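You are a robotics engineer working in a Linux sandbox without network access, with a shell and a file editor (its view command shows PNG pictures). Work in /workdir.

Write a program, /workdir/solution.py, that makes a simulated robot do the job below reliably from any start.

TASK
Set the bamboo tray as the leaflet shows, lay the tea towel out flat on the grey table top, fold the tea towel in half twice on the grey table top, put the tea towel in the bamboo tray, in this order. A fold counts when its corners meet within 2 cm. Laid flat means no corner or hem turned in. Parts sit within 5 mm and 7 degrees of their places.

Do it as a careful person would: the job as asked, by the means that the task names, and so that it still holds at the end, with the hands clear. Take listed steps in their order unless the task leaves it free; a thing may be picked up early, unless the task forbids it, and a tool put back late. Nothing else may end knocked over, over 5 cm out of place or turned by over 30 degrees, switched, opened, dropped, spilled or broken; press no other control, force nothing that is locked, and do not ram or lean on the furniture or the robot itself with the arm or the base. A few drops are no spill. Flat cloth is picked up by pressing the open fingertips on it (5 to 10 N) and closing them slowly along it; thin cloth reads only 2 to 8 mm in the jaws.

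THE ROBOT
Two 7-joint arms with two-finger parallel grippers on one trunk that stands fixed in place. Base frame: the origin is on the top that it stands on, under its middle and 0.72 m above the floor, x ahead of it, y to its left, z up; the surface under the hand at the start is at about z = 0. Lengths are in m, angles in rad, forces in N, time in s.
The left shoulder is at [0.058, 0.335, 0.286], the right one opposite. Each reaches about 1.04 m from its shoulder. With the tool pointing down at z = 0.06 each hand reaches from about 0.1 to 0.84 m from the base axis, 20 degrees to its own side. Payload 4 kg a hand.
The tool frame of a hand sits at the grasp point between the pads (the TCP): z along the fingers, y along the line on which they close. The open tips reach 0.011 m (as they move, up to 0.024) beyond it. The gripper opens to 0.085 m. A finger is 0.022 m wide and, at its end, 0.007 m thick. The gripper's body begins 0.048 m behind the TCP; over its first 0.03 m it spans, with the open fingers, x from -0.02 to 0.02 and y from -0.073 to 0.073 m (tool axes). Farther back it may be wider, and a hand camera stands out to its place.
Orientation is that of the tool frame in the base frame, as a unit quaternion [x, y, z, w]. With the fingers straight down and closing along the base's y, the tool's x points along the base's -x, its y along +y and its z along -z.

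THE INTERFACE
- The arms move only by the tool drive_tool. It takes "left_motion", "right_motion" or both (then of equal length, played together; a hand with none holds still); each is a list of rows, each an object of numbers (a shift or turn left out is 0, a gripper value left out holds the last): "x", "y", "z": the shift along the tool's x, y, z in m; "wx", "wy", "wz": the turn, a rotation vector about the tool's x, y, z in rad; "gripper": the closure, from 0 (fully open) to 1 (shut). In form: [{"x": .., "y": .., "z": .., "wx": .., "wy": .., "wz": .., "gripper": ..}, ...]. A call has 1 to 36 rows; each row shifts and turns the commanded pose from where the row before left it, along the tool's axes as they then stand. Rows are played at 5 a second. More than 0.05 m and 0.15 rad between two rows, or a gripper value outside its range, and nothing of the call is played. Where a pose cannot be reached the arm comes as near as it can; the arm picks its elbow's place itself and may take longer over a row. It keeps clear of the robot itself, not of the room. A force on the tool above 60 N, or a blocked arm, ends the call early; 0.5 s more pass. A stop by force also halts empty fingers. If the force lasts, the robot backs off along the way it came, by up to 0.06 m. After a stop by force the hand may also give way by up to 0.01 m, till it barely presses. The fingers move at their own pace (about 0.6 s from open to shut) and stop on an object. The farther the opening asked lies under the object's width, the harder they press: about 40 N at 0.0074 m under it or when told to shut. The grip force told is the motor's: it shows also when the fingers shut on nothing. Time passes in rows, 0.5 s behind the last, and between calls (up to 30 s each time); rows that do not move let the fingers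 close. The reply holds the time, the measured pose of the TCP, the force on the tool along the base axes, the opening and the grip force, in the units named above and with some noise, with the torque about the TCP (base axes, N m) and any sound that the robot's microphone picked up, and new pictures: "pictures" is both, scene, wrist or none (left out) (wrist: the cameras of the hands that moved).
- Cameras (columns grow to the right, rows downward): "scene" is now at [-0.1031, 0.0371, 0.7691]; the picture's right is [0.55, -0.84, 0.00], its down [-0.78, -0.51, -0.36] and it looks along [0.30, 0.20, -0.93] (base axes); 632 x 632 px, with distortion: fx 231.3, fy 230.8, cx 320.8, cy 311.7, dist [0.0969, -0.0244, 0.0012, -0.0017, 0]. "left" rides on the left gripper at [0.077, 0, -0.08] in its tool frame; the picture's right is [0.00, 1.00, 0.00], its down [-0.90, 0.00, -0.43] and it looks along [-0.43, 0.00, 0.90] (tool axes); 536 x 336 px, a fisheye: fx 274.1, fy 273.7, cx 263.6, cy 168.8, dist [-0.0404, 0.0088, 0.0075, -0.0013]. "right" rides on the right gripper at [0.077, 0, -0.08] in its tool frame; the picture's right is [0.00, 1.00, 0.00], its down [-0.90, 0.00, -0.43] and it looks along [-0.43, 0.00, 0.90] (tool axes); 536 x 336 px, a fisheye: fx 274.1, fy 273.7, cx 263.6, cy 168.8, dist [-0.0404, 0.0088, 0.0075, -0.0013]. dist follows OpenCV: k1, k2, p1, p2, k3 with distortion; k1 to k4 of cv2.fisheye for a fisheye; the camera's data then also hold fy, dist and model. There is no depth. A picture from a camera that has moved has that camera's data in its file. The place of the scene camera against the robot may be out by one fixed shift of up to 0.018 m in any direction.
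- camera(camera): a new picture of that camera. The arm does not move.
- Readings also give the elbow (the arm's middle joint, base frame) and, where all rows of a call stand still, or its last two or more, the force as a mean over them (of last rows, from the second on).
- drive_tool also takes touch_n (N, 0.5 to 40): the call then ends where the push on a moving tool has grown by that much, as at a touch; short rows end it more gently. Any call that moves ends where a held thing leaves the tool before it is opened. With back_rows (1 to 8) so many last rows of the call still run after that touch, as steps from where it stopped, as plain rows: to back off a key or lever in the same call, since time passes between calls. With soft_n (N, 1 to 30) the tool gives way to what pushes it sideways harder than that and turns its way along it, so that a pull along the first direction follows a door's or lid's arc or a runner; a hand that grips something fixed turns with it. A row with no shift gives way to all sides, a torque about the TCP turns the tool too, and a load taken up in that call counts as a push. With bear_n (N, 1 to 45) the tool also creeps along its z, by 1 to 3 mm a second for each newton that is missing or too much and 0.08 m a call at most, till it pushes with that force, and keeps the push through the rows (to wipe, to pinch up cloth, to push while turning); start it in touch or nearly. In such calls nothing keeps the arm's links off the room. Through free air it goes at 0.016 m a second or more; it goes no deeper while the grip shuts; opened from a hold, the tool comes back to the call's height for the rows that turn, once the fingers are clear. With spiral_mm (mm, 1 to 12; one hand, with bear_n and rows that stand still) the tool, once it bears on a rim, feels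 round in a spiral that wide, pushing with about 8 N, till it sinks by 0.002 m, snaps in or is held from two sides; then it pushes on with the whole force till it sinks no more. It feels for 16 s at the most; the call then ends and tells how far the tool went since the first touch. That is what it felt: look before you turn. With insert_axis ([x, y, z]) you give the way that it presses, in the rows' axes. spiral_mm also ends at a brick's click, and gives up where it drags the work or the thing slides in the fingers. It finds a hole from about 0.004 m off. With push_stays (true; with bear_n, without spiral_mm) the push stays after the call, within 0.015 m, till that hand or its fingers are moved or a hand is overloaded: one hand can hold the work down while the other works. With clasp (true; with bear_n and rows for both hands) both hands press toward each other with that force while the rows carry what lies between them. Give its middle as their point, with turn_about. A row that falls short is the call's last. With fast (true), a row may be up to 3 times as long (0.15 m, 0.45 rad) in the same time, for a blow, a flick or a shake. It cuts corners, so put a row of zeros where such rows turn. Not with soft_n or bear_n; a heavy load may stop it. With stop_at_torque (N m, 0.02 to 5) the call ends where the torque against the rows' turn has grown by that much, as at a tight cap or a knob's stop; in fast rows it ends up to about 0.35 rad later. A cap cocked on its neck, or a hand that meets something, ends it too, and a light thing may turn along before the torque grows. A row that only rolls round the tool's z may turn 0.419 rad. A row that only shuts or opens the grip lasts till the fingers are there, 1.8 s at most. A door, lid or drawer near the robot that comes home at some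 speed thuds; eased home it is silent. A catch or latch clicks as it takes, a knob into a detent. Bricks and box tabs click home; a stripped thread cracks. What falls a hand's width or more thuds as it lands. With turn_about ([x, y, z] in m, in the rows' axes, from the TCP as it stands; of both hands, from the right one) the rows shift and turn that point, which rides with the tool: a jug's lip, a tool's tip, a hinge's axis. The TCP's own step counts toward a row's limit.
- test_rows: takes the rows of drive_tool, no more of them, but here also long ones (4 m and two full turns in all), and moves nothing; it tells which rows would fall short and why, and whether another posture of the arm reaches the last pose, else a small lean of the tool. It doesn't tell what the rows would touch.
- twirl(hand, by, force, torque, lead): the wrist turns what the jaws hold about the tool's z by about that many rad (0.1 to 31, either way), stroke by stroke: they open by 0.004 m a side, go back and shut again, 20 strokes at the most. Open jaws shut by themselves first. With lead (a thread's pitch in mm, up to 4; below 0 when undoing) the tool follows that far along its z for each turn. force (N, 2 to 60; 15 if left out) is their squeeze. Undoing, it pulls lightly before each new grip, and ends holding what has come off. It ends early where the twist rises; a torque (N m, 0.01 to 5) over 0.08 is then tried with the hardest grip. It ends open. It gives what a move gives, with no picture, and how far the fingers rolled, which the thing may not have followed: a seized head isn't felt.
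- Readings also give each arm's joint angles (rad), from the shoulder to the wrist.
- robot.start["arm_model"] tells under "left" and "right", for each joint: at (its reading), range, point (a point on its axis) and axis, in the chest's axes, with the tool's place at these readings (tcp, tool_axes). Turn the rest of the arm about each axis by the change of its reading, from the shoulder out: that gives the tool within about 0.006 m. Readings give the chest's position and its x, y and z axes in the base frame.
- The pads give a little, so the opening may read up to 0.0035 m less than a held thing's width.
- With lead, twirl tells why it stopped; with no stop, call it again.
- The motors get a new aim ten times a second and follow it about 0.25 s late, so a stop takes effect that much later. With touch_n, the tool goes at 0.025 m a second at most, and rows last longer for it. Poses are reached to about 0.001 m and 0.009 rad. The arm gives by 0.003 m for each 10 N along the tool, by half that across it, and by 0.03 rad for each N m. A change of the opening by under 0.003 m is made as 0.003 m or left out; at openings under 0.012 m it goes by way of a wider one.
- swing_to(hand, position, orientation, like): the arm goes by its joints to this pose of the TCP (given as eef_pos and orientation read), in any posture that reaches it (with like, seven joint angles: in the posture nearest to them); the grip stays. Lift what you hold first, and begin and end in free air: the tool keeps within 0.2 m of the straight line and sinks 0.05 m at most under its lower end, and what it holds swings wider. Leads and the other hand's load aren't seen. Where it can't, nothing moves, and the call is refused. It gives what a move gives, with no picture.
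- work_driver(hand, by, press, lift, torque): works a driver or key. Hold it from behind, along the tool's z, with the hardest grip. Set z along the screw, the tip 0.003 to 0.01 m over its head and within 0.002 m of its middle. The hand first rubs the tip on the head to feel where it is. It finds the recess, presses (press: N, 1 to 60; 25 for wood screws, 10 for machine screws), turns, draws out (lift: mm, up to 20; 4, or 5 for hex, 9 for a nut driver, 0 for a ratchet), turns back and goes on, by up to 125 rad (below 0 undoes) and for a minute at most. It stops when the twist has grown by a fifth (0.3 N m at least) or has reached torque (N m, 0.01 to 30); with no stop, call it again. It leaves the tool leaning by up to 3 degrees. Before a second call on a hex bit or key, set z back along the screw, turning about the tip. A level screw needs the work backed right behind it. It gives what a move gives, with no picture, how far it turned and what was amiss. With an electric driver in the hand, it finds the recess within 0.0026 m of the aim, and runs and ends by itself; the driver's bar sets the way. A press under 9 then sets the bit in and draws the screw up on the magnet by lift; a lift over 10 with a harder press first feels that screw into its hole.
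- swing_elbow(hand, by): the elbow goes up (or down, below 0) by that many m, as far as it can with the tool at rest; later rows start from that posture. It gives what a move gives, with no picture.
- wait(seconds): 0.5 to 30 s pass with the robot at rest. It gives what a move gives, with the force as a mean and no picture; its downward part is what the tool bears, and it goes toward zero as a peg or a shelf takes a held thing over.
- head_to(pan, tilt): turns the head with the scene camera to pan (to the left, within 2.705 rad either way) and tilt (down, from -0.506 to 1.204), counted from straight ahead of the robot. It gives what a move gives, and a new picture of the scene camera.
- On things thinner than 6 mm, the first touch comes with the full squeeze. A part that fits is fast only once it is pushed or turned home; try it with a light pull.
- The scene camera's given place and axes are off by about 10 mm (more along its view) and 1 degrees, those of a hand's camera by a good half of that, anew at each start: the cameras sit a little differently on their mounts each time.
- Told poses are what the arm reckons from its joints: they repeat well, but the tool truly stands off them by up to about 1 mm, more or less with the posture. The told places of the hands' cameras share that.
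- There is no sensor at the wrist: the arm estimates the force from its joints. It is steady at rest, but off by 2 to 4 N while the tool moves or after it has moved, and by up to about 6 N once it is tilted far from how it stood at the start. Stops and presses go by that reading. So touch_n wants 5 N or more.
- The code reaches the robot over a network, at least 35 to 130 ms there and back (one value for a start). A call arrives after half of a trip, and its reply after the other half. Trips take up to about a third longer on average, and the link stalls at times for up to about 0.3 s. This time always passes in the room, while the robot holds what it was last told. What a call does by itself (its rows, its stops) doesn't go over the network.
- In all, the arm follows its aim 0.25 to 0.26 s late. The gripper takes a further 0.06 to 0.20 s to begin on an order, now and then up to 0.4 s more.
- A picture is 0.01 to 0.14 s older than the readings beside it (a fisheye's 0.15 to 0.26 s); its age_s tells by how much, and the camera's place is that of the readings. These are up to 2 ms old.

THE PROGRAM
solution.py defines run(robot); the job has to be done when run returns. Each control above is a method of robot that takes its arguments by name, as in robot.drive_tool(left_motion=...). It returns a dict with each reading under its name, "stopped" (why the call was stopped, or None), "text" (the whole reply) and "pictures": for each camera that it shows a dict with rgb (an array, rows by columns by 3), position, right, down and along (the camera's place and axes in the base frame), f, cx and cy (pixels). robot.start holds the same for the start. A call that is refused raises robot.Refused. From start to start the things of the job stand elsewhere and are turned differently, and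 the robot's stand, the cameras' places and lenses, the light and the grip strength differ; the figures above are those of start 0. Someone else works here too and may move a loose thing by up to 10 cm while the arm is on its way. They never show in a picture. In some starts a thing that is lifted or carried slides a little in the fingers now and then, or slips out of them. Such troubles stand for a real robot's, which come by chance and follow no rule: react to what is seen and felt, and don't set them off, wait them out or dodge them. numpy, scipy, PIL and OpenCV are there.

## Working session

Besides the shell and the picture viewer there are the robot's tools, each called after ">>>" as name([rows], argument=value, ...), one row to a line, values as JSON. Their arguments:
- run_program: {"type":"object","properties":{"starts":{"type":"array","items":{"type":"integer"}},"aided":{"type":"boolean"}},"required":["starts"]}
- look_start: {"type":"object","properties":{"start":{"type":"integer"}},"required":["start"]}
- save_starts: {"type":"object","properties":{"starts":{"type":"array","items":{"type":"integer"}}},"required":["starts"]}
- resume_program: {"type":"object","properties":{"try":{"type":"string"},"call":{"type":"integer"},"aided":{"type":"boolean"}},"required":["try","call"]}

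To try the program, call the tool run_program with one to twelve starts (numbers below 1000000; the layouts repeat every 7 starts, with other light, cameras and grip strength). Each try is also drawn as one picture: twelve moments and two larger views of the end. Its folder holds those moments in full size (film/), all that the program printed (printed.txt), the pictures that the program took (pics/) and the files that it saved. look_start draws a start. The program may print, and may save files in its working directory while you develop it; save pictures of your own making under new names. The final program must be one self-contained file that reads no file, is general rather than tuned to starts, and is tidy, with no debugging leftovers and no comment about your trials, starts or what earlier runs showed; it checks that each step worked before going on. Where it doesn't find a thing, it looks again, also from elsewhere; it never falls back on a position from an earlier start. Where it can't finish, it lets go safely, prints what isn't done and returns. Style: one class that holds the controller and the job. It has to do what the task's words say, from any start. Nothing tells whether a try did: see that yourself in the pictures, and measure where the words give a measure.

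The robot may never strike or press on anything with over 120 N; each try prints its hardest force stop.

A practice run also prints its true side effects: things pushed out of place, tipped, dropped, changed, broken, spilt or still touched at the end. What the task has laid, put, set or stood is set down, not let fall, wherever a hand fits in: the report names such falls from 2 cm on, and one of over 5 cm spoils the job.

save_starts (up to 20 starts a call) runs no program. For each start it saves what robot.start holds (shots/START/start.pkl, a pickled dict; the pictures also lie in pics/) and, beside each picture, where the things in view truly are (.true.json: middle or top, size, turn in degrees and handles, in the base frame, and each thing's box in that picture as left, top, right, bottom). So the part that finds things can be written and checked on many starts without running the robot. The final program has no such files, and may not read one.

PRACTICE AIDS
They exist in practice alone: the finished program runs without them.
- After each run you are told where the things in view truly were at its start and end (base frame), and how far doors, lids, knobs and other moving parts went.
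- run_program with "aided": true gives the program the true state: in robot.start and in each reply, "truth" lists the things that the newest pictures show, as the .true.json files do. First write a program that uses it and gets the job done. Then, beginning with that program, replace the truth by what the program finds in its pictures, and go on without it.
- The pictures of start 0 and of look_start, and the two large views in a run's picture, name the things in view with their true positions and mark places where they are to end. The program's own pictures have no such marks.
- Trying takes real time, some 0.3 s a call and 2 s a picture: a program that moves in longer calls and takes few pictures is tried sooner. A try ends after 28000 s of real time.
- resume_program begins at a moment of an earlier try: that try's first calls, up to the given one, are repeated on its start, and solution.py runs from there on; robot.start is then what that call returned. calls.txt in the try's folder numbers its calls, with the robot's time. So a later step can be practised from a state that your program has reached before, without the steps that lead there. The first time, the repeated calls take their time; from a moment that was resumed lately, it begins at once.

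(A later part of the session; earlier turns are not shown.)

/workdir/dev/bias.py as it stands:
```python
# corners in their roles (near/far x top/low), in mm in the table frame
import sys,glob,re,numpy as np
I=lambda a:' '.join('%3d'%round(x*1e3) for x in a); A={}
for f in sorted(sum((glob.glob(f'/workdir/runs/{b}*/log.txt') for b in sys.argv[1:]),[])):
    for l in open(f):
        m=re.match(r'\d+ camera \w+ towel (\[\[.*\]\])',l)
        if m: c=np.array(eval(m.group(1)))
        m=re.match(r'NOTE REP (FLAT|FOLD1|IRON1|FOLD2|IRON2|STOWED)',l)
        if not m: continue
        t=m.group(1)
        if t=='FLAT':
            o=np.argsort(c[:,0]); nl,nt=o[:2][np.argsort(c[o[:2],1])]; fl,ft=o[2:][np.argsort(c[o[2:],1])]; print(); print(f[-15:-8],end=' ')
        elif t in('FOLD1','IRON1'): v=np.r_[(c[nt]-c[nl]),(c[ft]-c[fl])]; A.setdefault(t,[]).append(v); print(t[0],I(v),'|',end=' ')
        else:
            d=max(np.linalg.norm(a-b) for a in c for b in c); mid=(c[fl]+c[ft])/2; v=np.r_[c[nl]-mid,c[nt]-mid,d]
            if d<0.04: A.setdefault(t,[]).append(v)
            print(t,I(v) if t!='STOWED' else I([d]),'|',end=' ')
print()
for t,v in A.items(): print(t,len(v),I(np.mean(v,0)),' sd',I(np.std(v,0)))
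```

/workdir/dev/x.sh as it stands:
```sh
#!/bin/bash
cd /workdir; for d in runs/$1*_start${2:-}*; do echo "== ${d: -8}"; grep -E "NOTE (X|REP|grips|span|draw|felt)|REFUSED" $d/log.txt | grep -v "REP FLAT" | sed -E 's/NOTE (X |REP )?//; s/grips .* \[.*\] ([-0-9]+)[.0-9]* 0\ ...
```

>>> run_program(starts=[110,111,112,113,114,115,116,117,118,119,120,121], aided=true)

```text
start 110: the program ran to its end; ended at 732 s after 382 calls; force stops 0; side effects: none; picture: runs/062_start110/film.png
truly, at the start (base frame, m): brewing cup middle [0.388, 0.118, 0.037], turned 35.0 degrees; steel infuser middle [0.258, 0.025, 0.032], turned 35.0 degrees; china lid middle [0.379, 0.01, 0.021], turned 35.0 degrees; tasting bowl middle [0.306, -0.042, 0.027], turned 35.0 degrees; sample jar middle [0.446, 0.054, 0.032], turned 35.0 degrees; sand timer middle [0.32, 0.075, 0.042], turned 35.0 degrees; tea towel middle [0.588, 0.655, 0.017], its own corners [[0.648, 0.542, 0.001], [0.746, 0.611, 0.001], [0.558, 0.821, 0.001], [0.446, 0.727, 0.001]], 43% lying open; grey table top top [0.235, 0.289, 0.0], turned -135.0 degrees; bamboo tray top [0.589, 0.309, 0.006], turned 45.0 degrees; tasting leaflet middle [0.223, 0.575, 0.133], turned 53.0 degrees; short parts board middle [0.346, 0.039, 0.003], turned 35.0 degrees; bamboo tray middle [0.56, 0.338, 0.012], turned 45.0 degrees
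truly, at the end (base frame, m): brewing cup middle [0.413, 0.353, 0.037], turned 64.0 degrees; steel infuser middle [0.413, 0.352, 0.052], turned 92.0 degrees; china lid middle [0.413, 0.351, 0.086], turned 64.0 degrees; tasting bowl middle [0.468, 0.409, 0.027], turned 78.0 degrees; sample jar middle [0.517, 0.459, 0.032], turned 64.0 degrees; sand timer middle [0.552, 0.496, 0.042], turned 64.0 degrees; tea towel middle [0.579, 0.31, 0.011], its own corners [[0.561, 0.208, 0.013], [0.561, 0.207, 0.011], [0.554, 0.199, 0.009], [0.552, 0.208, 0.007]], 28% lying open; grey table top top [0.235, 0.289, 0.0], turned -135.0 degrees; bamboo tray top [0.589, 0.31, 0.006], turned 45.0 degrees; bamboo tray middle [0.56, 0.339, 0.012], turned 45.0 degrees; tasting leaflet middle [0.223, 0.575, 0.133], turned 53.0 degrees

start 111: the program ran to its end; ended at 772 s after 396 calls; force stops 0; side effects: none; picture: runs/062_start111/film.png
truly, at the start (base frame, m): brewing cup middle [0.402, 0.113, 0.037], turned 34.0 degrees; steel infuser middle [0.27, 0.023, 0.032], turned 34.0 degrees; china lid middle [0.391, 0.006, 0.021], turned 34.0 degrees; tasting bowl middle [0.316, -0.045, 0.027], turned 34.0 degrees; sample jar middle [0.458, 0.048, 0.032], turned 34.0 degrees; sand timer middle [0.333, 0.072, 0.042], turned 34.0 degrees; tea towel middle [0.588, 0.655, 0.017], its own corners [[0.648, 0.542, 0.001], [0.746, 0.611, 0.001], [0.558, 0.821, 0.001], [0.446, 0.727, 0.001]], 43% lying open; grey table top top [0.235, 0.289, 0.0], turned -135.0 degrees; bamboo tray top [0.589, 0.309, 0.006], turned 45.0 degrees; short parts board middle [0.359, 0.035, 0.003], turned 34.0 degrees; bamboo tray middle [0.56, 0.338, 0.012], turned 45.0 degrees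; tasting leaflet middle [0.206, 0.612, 0.133], turned 45.0 degrees
truly, at the end (base frame, m): brewing cup middle [0.414, 0.355, 0.037], turned 63.0 degrees; steel infuser middle [0.413, 0.354, 0.052], turned 77.0 degrees; china lid middle [0.412, 0.356, 0.086], turned 63.0 degrees; tasting bowl middle [0.469, 0.411, 0.027], turned 63.0 degrees; sample jar middle [0.517, 0.458, 0.032], turned 63.0 degrees; sand timer middle [0.555, 0.497, 0.042], turned 63.0 degrees; tea towel middle [0.58, 0.311, 0.011], its own corners [[0.564, 0.212, 0.015], [0.553, 0.207, 0.014], [0.554, 0.204, 0.008], [0.551, 0.207, 0.007]], 28% lying open; grey table top top [0.235, 0.289, 0.0], turned -135.0 degrees; bamboo tray top [0.589, 0.309, 0.006], turned 45.0 degrees; bamboo tray middle [0.56, 0.338, 0.012], turned 45.0 degrees; tasting leaflet middle [0.206, 0.612, 0.133], turned 45.0 degrees

start 112: the program ran to its end; ended at 884 s after 431 calls; force stops 0; side effects: none; picture: runs/062_start112/film.png
truly, at the start (base frame, m): brewing cup middle [0.418, 0.117, 0.037], turned 32.0 degrees; steel infuser middle [0.283, 0.031, 0.032], turned 32.0 degrees; china lid middle [0.403, 0.01, 0.021], turned 32.0 degrees; tasting bowl middle [0.327, -0.038, 0.027], turned 32.0 degrees; sample jar middle [0.472, 0.051, 0.032], turned 32.0 degrees; sand timer middle [0.348, 0.079, 0.042], turned 32.0 degrees; tea towel middle [0.588, 0.655, 0.017], its own corners [[0.648, 0.542, 0.001], [0.746, 0.611, 0.001], [0.558, 0.821, 0.001], [0.446, 0.727, 0.001]], 43% lying open; grey table top top [0.235, 0.289, 0.0], turned -135.0 degrees; bamboo tray top [0.589, 0.309, 0.006], turned 45.0 degrees; short parts board middle [0.372, 0.041, 0.003], turned 32.0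 degrees; tasting leaflet middle [0.189, 0.602, 0.133], turned 45.0 degrees; bamboo tray middle [0.56, 0.338, 0.012], turned 45.0 degrees
truly, at the end (base frame, m): brewing cup middle [0.412, 0.357, 0.037], turned 60.0 degrees; steel infuser middle [0.411, 0.356, 0.052], turned 90.0 degrees; china lid middle [0.413, 0.357, 0.086], turned 60.0 degrees; tasting bowl middle [0.469, 0.412, 0.027], turned 60.0 degrees; sample jar middle [0.515, 0.459, 0.032], turned 79.0 degrees; sand timer middle [0.553, 0.497, 0.042], turned 61.0 degrees; tea towel middle [0.577, 0.313, 0.011], its own corners [[0.553, 0.21, 0.011], [0.551, 0.21, 0.01], [0.55, 0.204, 0.009], [0.548, 0.211, 0.007]], 28% lying open; grey table top top [0.235, 0.289, 0.0], turned -135.0 degrees; bamboo tray top [0.587, 0.31, 0.006], turned 45.0 degrees; bamboo tray middle [0.558, 0.34, 0.012], turned 45.0 degrees; tasting leaflet middle [0.189, 0.602, 0.133], turned 45.0 degrees

start 113: the program ran to its end; ended at 689 s after 362 calls; force stops 0; side effects: none; picture: runs/062_start113/film.png
truly, at the start (base frame, m): brewing cup middle [0.396, 0.122, 0.037], turned 40.0 degrees; steel infuser middle [0.274, 0.019, 0.032], turned 40.0 degrees; china lid middle [0.396, 0.014, 0.021], turned 40.0 degrees; tasting bowl middle [0.327, -0.044, 0.027], turned 40.0 degrees; sample jar middle [0.459, 0.064, 0.032], turned 40.0 degrees; sand timer middle [0.332, 0.074, 0.042], turned 40.0 degrees; tea towel middle [0.588, 0.655, 0.017], its own corners [[0.648, 0.542, 0.001], [0.746, 0.611, 0.001], [0.558, 0.821, 0.001], [0.446, 0.727, 0.001]], 43% lying open; grey table top top [0.235, 0.289, 0.0], turned -135.0 degrees; bamboo tray top [0.589, 0.309, 0.006], turned 45.0 degrees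; tasting leaflet middle [0.227, 0.585, 0.133], turned 46.0 degrees; short parts board middle [0.361, 0.04, 0.003], turned 40.0 degrees; bamboo tray middle [0.56, 0.338, 0.012], turned 45.0 degrees
truly, at the end (base frame, m): brewing cup middle [0.413, 0.354, 0.037], turned 69.0 degrees; steel infuser middle [0.413, 0.354, 0.052], turned 93.0 degrees; china lid middle [0.413, 0.354, 0.086], turned 69.0 degrees; tasting bowl middle [0.469, 0.41, 0.027], turned 69.0 degrees; sample jar middle [0.518, 0.458, 0.032], turned 69.0 degrees; sand timer middle [0.555, 0.496, 0.042], turned 69.0 degrees; tea towel middle [0.581, 0.312, 0.011], its own corners [[0.563, 0.207, 0.012], [0.559, 0.208, 0.01], [0.559, 0.205, 0.007], [0.555, 0.211, 0.007]], 27% lying open; grey table top top [0.235, 0.289, 0.0], turned -135.0 degrees; bamboo tray top [0.589, 0.309, 0.006], turned 45.0 degrees; bamboo tray middle [0.56, 0.338, 0.012], turned 45.0 degrees; tasting leaflet middle [0.227, 0.585, 0.133], turned 46.0 degrees

start 114: the program ran to its end; ended at 705 s after 363 calls; force stops 0; side effects: none; picture: runs/062_start114/film.png
truly, at the start (base frame, m): brewing cup middle [0.408, 0.128, 0.037], turned 36.0 degrees; steel infuser middle [0.279, 0.033, 0.032], turned 36.0 degrees; china lid middle [0.4, 0.02, 0.021], turned 36.0 degrees; tasting bowl middle [0.328, -0.033, 0.027], turned 36.0 degrees; sample jar middle [0.467, 0.065, 0.032], turned 36.0 degrees; sand timer middle [0.341, 0.084, 0.042], turned 36.0 degrees; tea towel middle [0.589, 0.655, 0.017], its own corners [[0.648, 0.542, 0.001], [0.747, 0.611, 0.001], [0.558, 0.821, 0.001], [0.446, 0.727, 0.001]], 43% lying open; grey table top top [0.235, 0.288, 0.0], turned -135.0 degrees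; bamboo tray top [0.589, 0.309, 0.006], turned 45.0 degrees; short parts board middle [0.367, 0.048, 0.003], turned 36.0 degrees; tasting leaflet middle [0.219, 0.565, 0.133], turned 40.0 degrees; bamboo tray middle [0.56, 0.338, 0.012], turned 45.0 degrees
truly, at the end (base frame, m): brewing cup middle [0.412, 0.355, 0.037], turned 65.0 degrees; steel infuser middle [0.411, 0.354, 0.052], turned 85.0 degrees; china lid middle [0.412, 0.355, 0.086], turned 64.0 degrees; tasting bowl middle [0.468, 0.411, 0.027], turned 64.0 degrees; sample jar middle [0.515, 0.458, 0.032], turned 65.0 degrees; sand timer middle [0.554, 0.497, 0.042], turned 65.0 degrees; tea towel middle [0.579, 0.316, 0.011], its own corners [[0.561, 0.215, 0.016], [0.553, 0.214, 0.013], [0.558, 0.209, 0.012], [0.556, 0.212, 0.007]], 28% lying open; grey table top top [0.235, 0.288, 0.0], turned -135.0 degrees; bamboo tray top [0.588, 0.31, 0.006], turned 45.0 degrees; bamboo tray middle [0.559, 0.339, 0.012], turned 45.0 degrees; tasting leaflet middle [0.219, 0.565, 0.133], turned 40.0 degrees

start 115: the program ran to its end; ended at 1146 s after 520 calls; force stops 0; side effects: none; picture: runs/062_start115/film.png
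truly, at the start (base frame, m): brewing cup middle [0.368, 0.116, 0.037], turned 48.0 degrees; steel infuser middle [0.261, -0.003, 0.032], turned 48.0 degrees; china lid middle [0.382, 0.009, 0.021], turned 48.0 degrees; tasting bowl middle [0.322, -0.058, 0.027], turned 48.0 degrees; sample jar middle [0.438, 0.066, 0.032], turned 48.0 degrees; sand timer middle [0.311, 0.06, 0.042], turned 48.0 degrees; tea towel middle [0.588, 0.655, 0.017], its own corners [[0.648, 0.542, 0.001], [0.746, 0.611, 0.001], [0.558, 0.821, 0.001], [0.446, 0.727, 0.001]], 43% lying open; grey table top top [0.235, 0.289, 0.0], turned -135.0 degrees; bamboo tray top [0.589, 0.309, 0.006], turned 45.0 degrees; short parts board middle [0.344, 0.03, 0.003], turned 48.0 degrees; tasting leaflet middle [0.204, 0.595, 0.133], turned 58.0 degrees; bamboo tray middle [0.56, 0.338, 0.012], turned 45.0 degrees
truly, at the end (base frame, m): brewing cup middle [0.414, 0.353, 0.037], turned 77.0 degrees; steel infuser middle [0.413, 0.353, 0.052], turned 87.0 degrees; china lid middle [0.414, 0.353, 0.086], turned 77.0 degrees; tasting bowl middle [0.469, 0.409, 0.027], turned 76.0 degrees; sample jar middle [0.518, 0.457, 0.032], turned 77.0 degrees; sand timer middle [0.555, 0.494, 0.042], turned 77.0 degrees; tea towel middle [0.578, 0.312, 0.012], its own corners [[0.567, 0.216, 0.026], [0.556, 0.213, 0.013], [0.553, 0.203, 0.012], [0.544, 0.206, 0.007]], 28% lying open; grey table top top [0.235, 0.289, 0.0], turned -135.0 degrees; bamboo tray top [0.589, 0.309, 0.006], turned 45.0 degrees; bamboo tray middle [0.56, 0.338, 0.012], turned 45.0 degrees; tasting leaflet middle [0.204, 0.595, 0.133], turned 58.0 degrees

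start 116: the program ran to its end; ended at 720 s after 364 calls; force stops 0; side effects: none; picture: runs/062_start116/film.png
truly, at the start (base frame, m): brewing cup middle [0.408, 0.124, 0.037], turned 40.0 degrees; steel infuser middle [0.286, 0.02, 0.032], turned 40.0 degrees; china lid middle [0.408, 0.016, 0.021], turned 40.0 degrees; tasting bowl middle [0.339, -0.042, 0.027], turned 40.0 degrees; sample jar middle [0.471, 0.065, 0.032], turned 40.0 degrees; sand timer middle [0.344, 0.076, 0.042], turned 40.0 degrees; tea towel middle [0.589, 0.655, 0.017], its own corners [[0.648, 0.542, 0.001], [0.747, 0.611, 0.001], [0.558, 0.821, 0.001], [0.446, 0.727, 0.001]], 43% lying open; grey table top top [0.235, 0.288, 0.0], turned -135.0 degrees; bamboo tray top [0.589, 0.309, 0.006], turned 45.0 degrees; short parts board middle [0.373, 0.041, 0.003], turned 40.0 degrees; bamboo tray middle [0.56, 0.338, 0.012], turned 45.0 degrees; tasting leaflet middle [0.189, 0.62, 0.133], turned 41.0 degrees
truly, at the end (base frame, m): brewing cup middle [0.414, 0.352, 0.037], turned 68.0 degrees; steel infuser middle [0.414, 0.352, 0.052], turned 88.0 degrees; china lid middle [0.415, 0.351, 0.086], turned 69.0 degrees; tasting bowl middle [0.471, 0.408, 0.027], turned 69.0 degrees; sample jar middle [0.519, 0.455, 0.032], turned 68.0 degrees; sand timer middle [0.556, 0.492, 0.042], turned 68.0 degrees; tea towel middle [0.58, 0.305, 0.011], its own corners [[0.56, 0.203, 0.012], [0.557, 0.202, 0.01], [0.556, 0.195, 0.009], [0.555, 0.202, 0.007]], 28% lying open; grey table top top [0.235, 0.288, 0.0], turned -135.0 degrees; bamboo tray top [0.589, 0.307, 0.006], turned 45.0 degrees; bamboo tray middle [0.561, 0.336, 0.012], turned 45.0 degrees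; tasting leaflet middle [0.189, 0.62, 0.133], turned 41.0 degrees

start 117: the program ran to its end; ended at 773 s after 384 calls; force stops 0; side effects: none; picture: runs/062_start117/film.png
truly, at the start (base frame, m): brewing cup middle [0.388, 0.118, 0.037], turned 35.0 degrees; steel infuser middle [0.258, 0.025, 0.032], turned 35.0 degrees; china lid middle [0.379, 0.01, 0.021], turned 35.0 degrees; tasting bowl middle [0.306, -0.042, 0.027], turned 35.0 degrees; sample jar middle [0.446, 0.054, 0.032], turned 35.0 degrees; sand timer middle [0.32, 0.075, 0.042], turned 35.0 degrees; tea towel middle [0.588, 0.655, 0.017], its own corners [[0.648, 0.542, 0.001], [0.746, 0.611, 0.001], [0.558, 0.821, 0.001], [0.446, 0.727, 0.001]], 43% lying open; grey table top top [0.235, 0.289, 0.0], turned -135.0 degrees; bamboo tray top [0.589, 0.309, 0.006], turned 45.0 degrees; short parts board middle [0.346, 0.039, 0.003], turned 35.0 degrees; tasting leaflet middle [0.223, 0.575, 0.133], turned 53.0 degrees; bamboo tray middle [0.56, 0.338, 0.012], turned 45.0 degrees
truly, at the end (base frame, m): brewing cup middle [0.414, 0.353, 0.037], turned 64.0 degrees; steel infuser middle [0.413, 0.352, 0.052], turned 84.0 degrees; china lid middle [0.414, 0.353, 0.086], turned 64.0 degrees; tasting bowl middle [0.471, 0.41, 0.027], turned 64.0 degrees; sample jar middle [0.518, 0.459, 0.032], turned 63.0 degrees; sand timer middle [0.555, 0.495, 0.042], turned 64.0 degrees; tea towel middle [0.583, 0.306, 0.011], its own corners [[0.564, 0.195, 0.012], [0.57, 0.205, 0.019], [0.569, 0.202, 0.007], [0.575, 0.199, 0.011]], 28% lying open; grey table top top [0.235, 0.289, 0.0], turned -135.0 degrees; bamboo tray top [0.59, 0.31, 0.006], turned 45.0 degrees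; bamboo tray middle [0.561, 0.339, 0.012], turned 45.0 degrees; tasting leaflet middle [0.223, 0.575, 0.133], turned 53.0 degrees

start 118: the program ran to its end; ended at 675 s after 363 calls; force stops 0; side effects: none; picture: runs/062_start118/film.png
truly, at the start (base frame, m): brewing cup middle [0.402, 0.113, 0.037], turned 34.0 degrees; steel infuser middle [0.27, 0.023, 0.032], turned 34.0 degrees; china lid middle [0.391, 0.006, 0.021], turned 34.0 degrees; tasting bowl middle [0.316, -0.045, 0.027], turned 34.0 degrees; sample jar middle [0.458, 0.048, 0.032], turned 34.0 degrees; sand timer middle [0.333, 0.072, 0.042], turned 34.0 degrees; tea towel middle [0.588, 0.655, 0.017], its own corners [[0.648, 0.542, 0.001], [0.746, 0.611, 0.001], [0.558, 0.821, 0.001], [0.446, 0.727, 0.001]], 43% lying open; grey table top top [0.235, 0.289, 0.0], turned -135.0 degrees; bamboo tray top [0.589, 0.309, 0.006], turned 45.0 degrees; short parts board middle [0.359, 0.035, 0.003], turned 34.0 degrees; tasting leaflet middle [0.206, 0.612, 0.133], turned 45.0 degrees; bamboo tray middle [0.56, 0.338, 0.012], turned 45.0 degrees
truly, at the end (base frame, m): brewing cup middle [0.413, 0.354, 0.037], turned 62.0 degrees; steel infuser middle [0.412, 0.354, 0.052], turned 83.0 degrees; china lid middle [0.413, 0.354, 0.086], turned 59.0 degrees; tasting bowl middle [0.468, 0.41, 0.027], turned 63.0 degrees; sample jar middle [0.517, 0.459, 0.032], turned 63.0 degrees; sand timer middle [0.555, 0.495, 0.042], turned 62.0 degrees; tea towel middle [0.579, 0.307, 0.013], its own corners [[0.572, 0.203, 0.007], [0.544, 0.213, 0.01], [0.543, 0.198, 0.009], [0.578, 0.237, 0.007]], 28% lying open; grey table top top [0.235, 0.289, 0.0], turned -135.0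 degrees; bamboo tray top [0.589, 0.309, 0.006], turned 45.0 degrees; bamboo tray middle [0.56, 0.338, 0.012], turned 45.0 degrees; tasting leaflet middle [0.206, 0.612, 0.133], turned 45.0 degrees

start 119: the program ran to its end; ended at 674 s after 362 calls; force stops 0; side effects: none; picture: runs/062_start119/film.png
truly, at the start (base frame, m): brewing cup middle [0.418, 0.117, 0.037], turned 32.0 degrees; steel infuser middle [0.283, 0.031, 0.032], turned 32.0 degrees; china lid middle [0.403, 0.01, 0.021], turned 32.0 degrees; tasting bowl middle [0.327, -0.038, 0.027], turned 32.0 degrees; sample jar middle [0.472, 0.051, 0.032], turned 32.0 degrees; sand timer middle [0.348, 0.078, 0.042], turned 32.0 degrees; tea towel middle [0.589, 0.655, 0.017], its own corners [[0.648, 0.542, 0.001], [0.747, 0.611, 0.001], [0.558, 0.821, 0.001], [0.446, 0.727, 0.001]], 43% lying open; grey table top top [0.235, 0.288, 0.0], turned -135.0 degrees; bamboo tray top [0.589, 0.309, 0.006], turned 45.0 degrees; short parts board middle [0.372, 0.04, 0.003], turned 32.0 degrees; tasting leaflet middle [0.19, 0.602, 0.133], turned 45.0 degrees; bamboo tray middle [0.56, 0.338, 0.012], turned 45.0 degrees
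truly, at the end (base frame, m): brewing cup middle [0.414, 0.354, 0.037], turned 60.0 degrees; steel infuser middle [0.414, 0.354, 0.052], turned 91.0 degrees; china lid middle [0.414, 0.354, 0.086], turned 62.0 degrees; tasting bowl middle [0.469, 0.41, 0.027], turned 61.0 degrees; sample jar middle [0.517, 0.459, 0.032], turned 61.0 degrees; sand timer middle [0.554, 0.494, 0.042], turned 60.0 degrees; tea towel middle [0.582, 0.309, 0.011], its own corners [[0.565, 0.208, 0.017], [0.558, 0.207, 0.011], [0.56, 0.199, 0.008], [0.559, 0.206, 0.007]], 28% lying open; grey table top top [0.235, 0.288, 0.0], turned -135.0 degrees; bamboo tray top [0.589, 0.309, 0.006], turned 45.0 degrees; bamboo tray middle [0.56, 0.338, 0.012], turned 45.0 degrees; tasting leaflet middle [0.19, 0.602, 0.133], turned 45.0 degrees

start 120: the program ran to its end; ended at 819 s after 419 calls; force stops 0; side effects: none; picture: runs/062_start120/film.png
truly, at the start (base frame, m): brewing cup middle [0.396, 0.122, 0.037], turned 40.0 degrees; steel infuser middle [0.274, 0.019, 0.032], turned 40.0 degrees; china lid middle [0.396, 0.014, 0.021], turned 40.0 degrees; tasting bowl middle [0.327, -0.044, 0.027], turned 40.0 degrees; sample jar middle [0.459, 0.064, 0.032], turned 40.0 degrees; sand timer middle [0.332, 0.074, 0.042], turned 40.0 degrees; tea towel middle [0.588, 0.655, 0.017], its own corners [[0.648, 0.542, 0.001], [0.746, 0.611, 0.001], [0.558, 0.821, 0.001], [0.446, 0.727, 0.001]], 43% lying open; grey table top top [0.235, 0.289, 0.0], turned -135.0 degrees; bamboo tray top [0.589, 0.309, 0.006], turned 45.0 degrees; tasting leaflet middle [0.227, 0.585, 0.133], turned 46.0 degrees; short parts board middle [0.361, 0.04, 0.003], turned 40.0 degrees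; bamboo tray middle [0.56, 0.338, 0.012], turned 45.0 degrees
truly, at the end (base frame, m): brewing cup middle [0.413, 0.354, 0.037], turned 73.0 degrees; steel infuser middle [0.412, 0.354, 0.052], turned 89.0 degrees; china lid middle [0.413, 0.355, 0.086], turned 69.0 degrees; tasting bowl middle [0.469, 0.41, 0.027], turned 97.0 degrees; sample jar middle [0.517, 0.458, 0.032], turned 69.0 degrees; sand timer middle [0.554, 0.495, 0.042], turned 78.0 degrees; tea towel middle [0.585, 0.305, 0.01], its own corners [[0.566, 0.194, 0.007], [0.568, 0.202, 0.016], [0.576, 0.203, 0.007], [0.578, 0.2, 0.007]], 27% lying open; grey table top top [0.235, 0.289, 0.0], turned -135.0 degrees; bamboo tray top [0.589, 0.309, 0.006], turned 45.0 degrees; bamboo tray middle [0.56, 0.338, 0.012], turned 45.0 degrees; tasting leaflet middle [0.227, 0.585, 0.133], turned 46.0 degrees

start 121: the program ran to its end; ended at 929 s after 473 calls; force stops 0; side effects: none; picture: runs/062_start121/film.png
truly, at the start (base frame, m): brewing cup middle [0.408, 0.128, 0.037], turned 36.0 degrees; steel infuser middle [0.279, 0.033, 0.032], turned 36.0 degrees; china lid middle [0.4, 0.02, 0.021], turned 36.0 degrees; tasting bowl middle [0.328, -0.033, 0.027], turned 36.0 degrees; sample jar middle [0.467, 0.065, 0.032], turned 36.0 degrees; sand timer middle [0.341, 0.084, 0.042], turned 36.0 degrees; tea towel middle [0.589, 0.655, 0.017], its own corners [[0.648, 0.542, 0.001], [0.747, 0.611, 0.001], [0.558, 0.821, 0.001], [0.446, 0.727, 0.001]], 43% lying open; grey table top top [0.235, 0.288, 0.0], turned -135.0 degrees; bamboo tray top [0.589, 0.309, 0.006], turned 45.0 degrees; tasting leaflet middle [0.219, 0.565, 0.133], turned 40.0 degrees; short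 parts board middle [0.367, 0.048, 0.003], turned 36.0 degrees; bamboo tray middle [0.56, 0.338, 0.012], turned 45.0 degrees
truly, at the end (base frame, m): brewing cup middle [0.413, 0.354, 0.037], turned 65.0 degrees; steel infuser middle [0.412, 0.353, 0.052], turned 85.0 degrees; china lid middle [0.413, 0.353, 0.086], turned 65.0 degrees; tasting bowl middle [0.469, 0.409, 0.027], turned 100.0 degrees; sample jar middle [0.517, 0.458, 0.032], turned 64.0 degrees; sand timer middle [0.555, 0.495, 0.042], turned 56.0 degrees; tea towel middle [0.584, 0.31, 0.011], its own corners [[0.567, 0.202, 0.017], [0.578, 0.218, 0.019], [0.561, 0.198, 0.011], [0.57, 0.201, 0.017]], 28% lying open; grey table top top [0.235, 0.288, 0.0], turned -135.0 degrees; bamboo tray top [0.589, 0.309, 0.006], turned 45.0 degrees; bamboo tray middle [0.56, 0.338, 0.012], turned 45.0 degrees; tasting leaflet middle [0.219, 0.565, 0.133], turned 40.0 degrees
```

```bash
cd /workdir; dev/x.sh 062 | cut -c1-260; python3 dev/bias.py 062
```

```text
== start110
draw .51 g40:37 s41 .58 g75:27 s28
  open 268 0:1/-2/z2 1*5/-2/z14 2*2/1/z6 3:4/2/z3 seen 2/3 R
  iron 280 0:2/-3/z2 1*5/-1/z9 2*3/0/z6 3:4/1/z3 seen 4/4 R
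  FOLD1 296 01:0/0|8 23:8/-3|11 z [9 17 8 1] 0.51 0.018 folded [8.0 -7.0] [0.0 0.0 -1.0 -1.0] [4.0 9.0] felt -0.0002
  FOLD2 323 01:-2/1|3 02:-6/10|12 03:4/6|9 12:-4/9|10 13:6/6|9 23:9/-4|10 z [7 5 2 1] 0.27 0.036 folded [-2.0 -1.0] [2.0 -5.0] [3.0 4.0] TURNED 337 01:0/-1|2 02:1/-11|13 03:-7/-7|13 12:1/-10|11 13:-7/-6|11 23:-8/4|10 z [6 4 0 -3] 0.27 0.036 felt -0.0005
  STOWED 353 01:-1/-1|2 02:-11/-1|12 03:-6/6|11 12:-11/-1|11 13:-6/7|10 23:5/8|9 z [13 11 9 7] 0.28 0.035 folded [-4.0 -0.0] [10.0 2.0] [4.0 3.0] 367 swing_to REFUSED it found no way there; nothing moved done 731.9 
== start111
draw .5 g67:38 s42 .59 g-2:24 s24 .84 g-7:23 s23
  open 266 0:2/-3/z1 1:1/1/z1 2*2/6/z12 3*10/-6/z15 seen 13/8  g87:31 s31
  open 283 0:3/-0/z3 1*8/-3/z15 2*2/3/z13 3:2/1/z2 seen 5/3 R
  iron 295 0:4/-0/z2 1*5/-2/z11 2*0/1/z4 3:2/1/z2 seen 3/3 R
  FOLD1 311 01:-1/-8|13 23:6/4|7 z [1 12 6 7] 0.52 0.017 folded [10.0 -6.0] [-1.0 0.0 1.0 0.0] [4.0 9.0] felt -0.0002
  FOLD2 338 01:-3/8|10 02:-8/6|13 03:-3/8|13 12:-5/-2|6 13:0/0|4 23:5/2|5 z [12 7 4 3] 0.27 0.027 folded [1.0 -2.0] [1.0 10.0] [3.0 4.0] TURNED 352 01:-1/-9|10 02:4/-8|12 03:-3/-10|14 12:4/1|6 13:-2/-1|5 23:-6/-2|7 z [11 6 2 1] 0.26 0.024 felt -0.0004
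  STOWED 368 01:-11/4|12 02:-13/1|15 03:-13/6|16 12:-1/-3|7 13:-1/1|7 23:0/4|4 z [15 14 8 7] 0.28 0.028 folded [-5.0 -7.0] [12.0 -2.0] [4.0 3.0] done 772.5 
== start112
draw .52 g68:38 s42 .58 g75:30 .59 g76:29 s29 .93 g3:31 s31
  open 318 0:-2/3/z1 1*3/0/z10 2*4/2/z9 3:3/2/z3 seen 2/3 R
  iron 330 0:-1/2/z1 1*2/-1/z8 2*3/1/z8 3:3/3/z2 seen 2/4 R
  FOLD1 346 01:-2/1|8 23:5/-2|10 z [1 9 10 1] 0.52 0.018 folded [9.0 -8.0] [0.0 -1.0 0.0 0.0] [4.0 9.0] felt 0.0002
  FOLD2 373 01:-3/-0|4 02:-8/2|9 03:-1/-2|6 12:-5/2|5 13:2/-2|4 23:7/-4|8 z [7 4 3 1] 0.27 0.023 folded [1.0 3.0] [1.0 0.0] [3.0 4.0] TURNED 387 01:-1/-1|3 02:3/-3|7 03:-4/0|8 12:4/-1|6 13:-3/1|6 23:-7/3|8 z [5 3 -1 -2] 0.27 0.022 felt -0.0001
  STOWED 403 01:-1/1|2 02:-6/-2|7 03:-3/4|6 12:-5/-4|6 13:-1/3|4 23:4/6|8 z [11 10 9 7] 0.28 0.027 folded [-3.0 -3.0] [8.0 -1.0] [4.0 3.0] done 884.4 
== start113
draw .53 g70:37 s42 .59 g88:30 s32
  open 249 0:-4/6/z1 1*4/-1/z14 2*10/5/z18 3:4/2/z4 seen 4/8 R
  iron 261 0:-3/5/z1 1*2/-1/z10 2*5/-1/z9 3:5/2/z4 seen 3/4 R
  FOLD1 277 01:-1/3|11 23:8/-0|11 z [1 12 8 1] 0.51 0.017 folded [7.0 -11.0] [1.0 0.0 -1.0 -2.0] [4.0 9.0] felt -0.0004
  FOLD2 304 01:-1/-0|2 02:-4/-1|7 03:5/-2|8 12:-2/-1|5 13:6/-2|8 23:8/-1|9 z [7 5 1 1] 0.27 0.023 folded [-1.0 -1.0] [2.0 0.0] [3.0 4.0] TURNED 318 01:0/0|2 02:0/0|7 03:-8/1|10 12:0/0|5 13:-8/1|9 23:-8/1|8 z [2 0 -5 -4] 0.26 0.021 felt -0.0001
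  STOWED 334 01:-2/4|5 02:-4/1|7 03:-3/8|10 12:-2/-2|4 13:-1/5|6 23:1/7|7 z [12 10 7 7] 0.27 0.028 folded [-5.0 -5.0] [4.0 -1.0] [4.0 3.0] done 689.1 
== start114
draw .45 g70:38 s42 .59 g76:31 s32
  open 250 0:-4/3/z1 1*7/-4/z15 2*15/9/z17 3:5/2/z2 seen 4/7 R
  iron 262 0:-1/-4/z5 1*4/-3/z9 2*12/9/z17 3:3/2/z2 seen 4/6 
  FOLD1 278 01:0/-3|9 23:-7/1|18 z [1 10 18 1] 0.51 0.018 folded [9.0 -7.0] [0.0 0.0 -4.0 -1.0] [4.0 9.0] felt -0.0012
  FOLD2 305 01:-2/4|4 02:-7/0|7 03:-5/-1|11 12:-5/-4|6 13:-3/-4|10 23:2/-1|8 z [11 10 9 1] 0.28 0.024 folded [1.0 3.0] [12.0 12.0] [3.0 4.0] TURNED 319 01:-1/-5|5 02:4/-3|6 03:1/-2|10 12:5/2|5 13:1/3|9 23:-4/1|8 z [9 7 6 -1] 0.27 0.022 felt -0.0007
  STOWED 335 01:-6/5|9 02:-6/-2|8 03:-6/1|11 12:0/-7|7 13:1/-4|7 23:1/4|6 z [16 13 12 7] 0.28 0.028 folded [-1.0 -2.0] [9.0 0.0] [4.0 3.0] done 704.6 
== start115
draw .49 g66:38 s42 .6 g78:32 .61 g79:30 s30 .77 g10:19 s19 .66 g4:19 .65 g-2:19 s25 .78 draw .3 draw .3 draw .37 draw .46 g64:35 .47 g64:33 s39 .53 g11:27 s31
  open 404 0:1/4/z8 1*20/-1/z13 2*2/5/z14 3:4/-3/z1 seen 9/14 R
  iron 416 0:1/3/z6 1*9/0/z14 2*1/2/z8 3:3/-2/z1 seen 3/3 R
  FOLD1 432 01:1/1|14 23:6/8|14 z [1 15 17 7] 0.51 0.017 folded [9.0 -6.0] [-1.0 -2.0 1.0 0.0] [4.0 9.0] felt 0.0012
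  FOLD2 459 01:4/4|16 02:-9/12|20 03:-1/17|26 12:-13/8|16 13:-6/13|15 23:8/5|12 z [21 6 8 1] 0.27 0.027 folded [5.0 2.0] [3.0 -1.0] [3.0 4.0] TURNED 473 01:-11/-4|20 02:2/-15|23 03:-6/-18|32 12:13/-11|17 13:5/-13|17 23:-8/-3|12 z [19 3 1 -7] 0.27 0.027 felt 0.
  STOWED 489 01:-10/6|17 02:-19/1|24 03:-23/9|31 12:-9/-5|10 13:-13/4|15 23:-4/8|11 z [26 13 12 7] 0.28 0.033 folded [-2.0 0.0] [19.0 -2.0] [4.0 3.0] done 1146.1 
== start116
draw .48 g68:38 s42 .6 g80:31 s32
  open 251 0:-1/-1/z1 1*6/-2/z13 2*3/3/z13 3:3/1/z2 seen 3/8 R
  iron 263 0:1/-3/z1 1*4/-2/z10 2*2/4/z11 3:4/-0/z2 seen 2/8 
  FOLD1 279 01:-2/-2|7 23:4/-2|11 z [8 14 11 1] 0.52 0.017 folded [10.0 -8.0] [0.0 0.0 0.0 0.0] [4.0 9.0] felt 0.0003
  FOLD2 306 01:-4/1|7 02:-8/3|11 03:-2/-1|9 12:-5/2|5 13:1/-1|4 23:6/-4|8 z [10 4 3 1] 0.27 0.022 folded [2.0 -2.0] [3.0 -1.0] [3.0 4.0] TURNED 320 01:1/-1|5 02:6/-4|11 03:-1/0|12 12:5/-4|7 13:-2/1|7 23:-7/4|9 z [8 3 -1 -4] 0.27 0.022 felt 0.0004
  STOWED 336 01:-3/1|4 02:-8/-3|9 03:-4/3|7 12:-6/-4|7 13:-1/1|4 23:4/6|7 z [12 10 9 7] 0.28 0.028 folded [-3.0 -4.0] [9.0 -1.0] [4.0 3.0] done 719.8 
== start117
draw .48 g70:37 s42 .6 g82:31 s33
  open 250 0:-1/-2/z3 1*9/-2/z14 2*11/15/z21 3:2/1/z2 seen 9/8  g6:31 s31
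  open 267 0*0/-2/z7 1:3/-0/z1 2:3/-4/z1 3*19/4/z19 seen 9/13 R
  iron 283 0*-1/-1/z4 1:3/-1/z1 2:3/-3/z1 3*8/-2/z14 seen 2/6 
  FOLD1 299 01:4/4|6 23:-2/-9|17 z [5 1 6 20] 0.52 0.02 folded [4.0 -6.0] [4.0 0.0 -1.0 0.0] [3.0 9.0] felt -0.0001
  FOLD2 326 01:4/-8|10 02:-1/-8|10 03:-8/-13|16 12:-5/-1|11 13:-11/-6|14 23:-6/-5|9 z [6 11 1 6] 0.28 0.024 folded [4.0 3.0] [7.0 2.0] [4.0 4.0] TURNED 340 01:-2/8|11 02:2/9|11 03:8/11|14 12:4/1|15 13:11/4|13 23:6/2|10 z [0 8 -6 1] 0.28 0.028 felt -0.0007
  STOWED 356 01:11/3|14 02:8/1|10 03:11/-5|12 12:-3/-1|12 13:-1/-8|11 23:2/-6|8 z [12 19 7 11] 0.28 0.035 folded [3.0 -3.0] [5.0 0.0] [4.0 4.0] done 773.1 
== start118
draw .46 g67:38 s42 .61 g79:30 s32
  open 249 0:-2/1/z1 1*9/-3/z15 2*8/9/z18 3:2/0/z3 seen 4/8 R
  iron 261 0:-1/-1/z1 1*6/-1/z12 2*2/3/z11 3:3/0/z3 seen 4/3 R
  FOLD1 277 01:23/-4|26 23:4/1|13 z [3 14 13 1] 0.51 0.019 folded [14.0 -8.0] [11.0 -1.0 -2.0 0.0] [4.0 9.0] felt -0.0002
  FOLD2 305 01:23/13|26 02:9/18|20 03:16/19|25 12:-13/5|14 13:-6/6|10 23:7/1|8 z [1 5 4 1] 0.28 0.028 folded [7.0 1.0] [-13.0 -23.0] [4.0 5.0] TURNED 319 01:-25/-13|29 02:-14/-20|24 03:-21/-7|31 12:11/-7|13 13:4/6|25 23:-7/13|26 z [-2 1 -1 -23] 0.27 0.025 felt
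  STOWED 335 01:-13/27|30 02:-24/17|29 03:28/20|35 12:-11/-10|15 13:41/-7|42 23:52/3|52 z [7 10 9 7] 0.28 0.04 folded [-1.0 4.0] [-17.0 -17.0] [5.0 4.0] done 674.5 
== start119
draw .47 g69:38 s42 .57 g79:31 s32
  open 249 0:-2/-0/z1 1*7/-3/z15 2*6/4/z12 3:2/2/z3 seen 4/4 R
  iron 261 0:-2/-0/z1 1*2/-1/z10 2*3/2/z8 3:3/1/z3 seen 3/6 R
  FOLD1 277 01:-1/0|9 23:6/-1|9 z [2 11 8 1] 0.52 0.018 folded [8.0 -10.0] [1.0 -1.0 0.0 0.0] [4.0 9.0] felt -0.0006
  FOLD2 304 01:-1/6|11 02:-8/6|17 03:-1/3|14 12:-7/0|8 13:0/-3|6 23:7/-3|8 z [15 6 2 1] 0.28 0.024 folded [2.0 0.0] [12.0 9.0] [3.0 4.0] TURNED 318 01:-1/-5|11 02:5/-5|18 03:-2/-2|17 12:6/0|9 13:-1/3|8 23:-7/3|8 z [13 3 -4 -4] 0.27 0.023 felt -0.001
  STOWED 334 01:-6/4|9 02:-10/-3|14 03:-6/3|12 12:-4/-7|9 13:0/-1|4 23:4/6|7 z [17 11 8 7] 0.28 0.028 folded [-3.0 -3.0] [9.0 0.0] [4.0 3.0] done 674.2 
== start120
draw .47 g68:38 s42 .62 g82:31 s32 .9 g6:31 s31
  open 306 0*4/-4/z13 1:2/1/z1 2:2/1/z1 3*14/-3/z8 seen 9/7 R
  iron 318 0*-0/-1/z8 1:2/0/z1 2:1/1/z1 3*11/-4/z5 seen 7/9 R
  FOLD1 334 01:8/-2|9 23:-1/-5|9 z [7 2 1 8] 0.51 0.014 folded [4.0 -3.0] [4.0 4.0 -7.0 -1.0] [3.0 9.0] felt -0.0002
  FOLD2 361 01:3/-7|11 02:-5/-16|17 03:-6/-19|21 12:-8/-9|17 13:-9/-12|19 23:-1/-3|3 z [5 13 1 1] 0.27 0.02 folded [5.0 3.0] [7.0 2.0] [4.0 4.0] TURNED 375 01:-1/6|12 02:5/15|16 03:8/16|18 12:6/9|16 13:9/11|17 23:3/1|3 z [-1 9 -2 -1] 0.27 0.02 felt -0.0011
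  STOWED 391 01:7/4|12 02:13/-1|13 03:13/-4|13 12:6/-5|12 13:6/-8|14 23:-1/-4|4 z [7 16 7 7] 0.27 0.025 folded [1.0 -2.0] [2.0 5.0] [4.0 4.0] done 818.5 
== start121
draw .45 g49:37 s42 .55 g68:29 s29 .93 g3:31 s31
  open 306 0*-4/-3/z8 1:7/-5/z1 2:3/5/z1 3*23/4/z18 seen 12/17  g2:30 s31
  open 323 0:-3/2/z1 1*16/3/z10 2*2/4/z7 3:6/2/z1 seen 5/11 R
  iron 339 0:-2/-3/z1 1*8/3/z10 2*1/2/z6 3:3/3/z1 seen 2/10 R g0:31 s32
  open 356 0*2/-5/z18 1:3/-5/z1 2:1/0/z1 3*16/2/z17 seen 4/17 R
  iron 372 0*-0/-4/z14 1:0/-2/z1 2:-0/-1/z1 3*8/2/z17 seen 2/3 R
  FOLD1 388 01:2/9|13 23:1/-13|19 z [16 7 4 18] 0.49 0.022 folded [7.0 -6.0] [3.0 5.0 -1.0 6.0] [3.0 9.0] felt -0.0013
  FOLD2 415 01:6/-14|16 02:1/7|9 03:-3/-3|4 12:-4/21|24 13:-8/11|15 23:-4/-10|13 z [9 14 3 10] 0.28 0.03 folded [0.0 5.0] [-4.0 -19.0] [4.0 5.0] TURNED 429 01:-5/16|18 02:-1/-7|12 03:4/2|4 12:4/-23|28 13:8/-14|17 23:5/9|15 z [8 13 -2 9] 0.27 0.022 felt -0.0008
  STOWED 445 01:19/4|20 02:-7/1|9 03:1/-3|3 12:-26/-2|27 13:-18/-6|19 23:8/-4|11 z [17 19 11 17] 0.28 0.035 folded [5.0 -4.0] [-18.0 -9.0] [5.0 4.0] done 928.5 

tart110 F   0   0   8  -8   3   7 | FOLD2   1  -8   6  -1  -8   4  13 | STOWED  13 | 
tart111 F  -1  -8  11  -6  -4  -1 | FOLD2   5  -7   8   3   1   4  12 | STOWED  16 | 
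tart112 F  -2   1   8  -5   3   9 | FOLD2   5   0   5   2   0   2   9 | STOWED   8 | 
tart113 F  -1   3  11  -8   0   7 | FOLD2  -1   1   6  -2   1   4   8 | STOWED  10 | 
tart114 F   0  -3   9   7  -2  17 | FOLD2   6   1   6   4   3   5  11 | STOWED  11 | 
tart115 F   1   1  14  -6  -8  10 | FOLD2   6 -14  16  10 -10   1  26 | STOWED  32 | 
tart116 F  -2  -2   6  -4   2  10 | FOLD2   6  -1   8   2   0   2  12 | STOWED  10 | 
tart117 F  -4  -4   4  -2  -9  14 | FOLD2   9   3   8   5  10   2  15 | STOWED  13 | 
tart118 F  24  -3  11  -4  -2  12 | FOLD2 -12 -18  -2  10  -5   2  26 | STOWED  52 | 
tart119 F  -1   0   9  -6   2   7 | FOLD2   5  -4  14   4   2   5  17 | STOWED  14 | 
tart120 F  -8   2   5  -1  -5   7 | FOLD2   8  11  12   6  18   4  20 | STOWED  14 | 
tart121 F  -2  -9   9   1 -14  14 | FOLD2   6 -16   8   1  -2   2  24 | STOWED  27 | 
FOLD1 12   0  -2   9  -3  -3   9  sd   7   4   3   4   5   4
FOLD2 12   4  -5   8   3   1   3  16  sd   6   8   4   4   7   1   6
STOWED 11   8   0   7   1   1   3  15  sd   8   4   4   7   2   1   7
```

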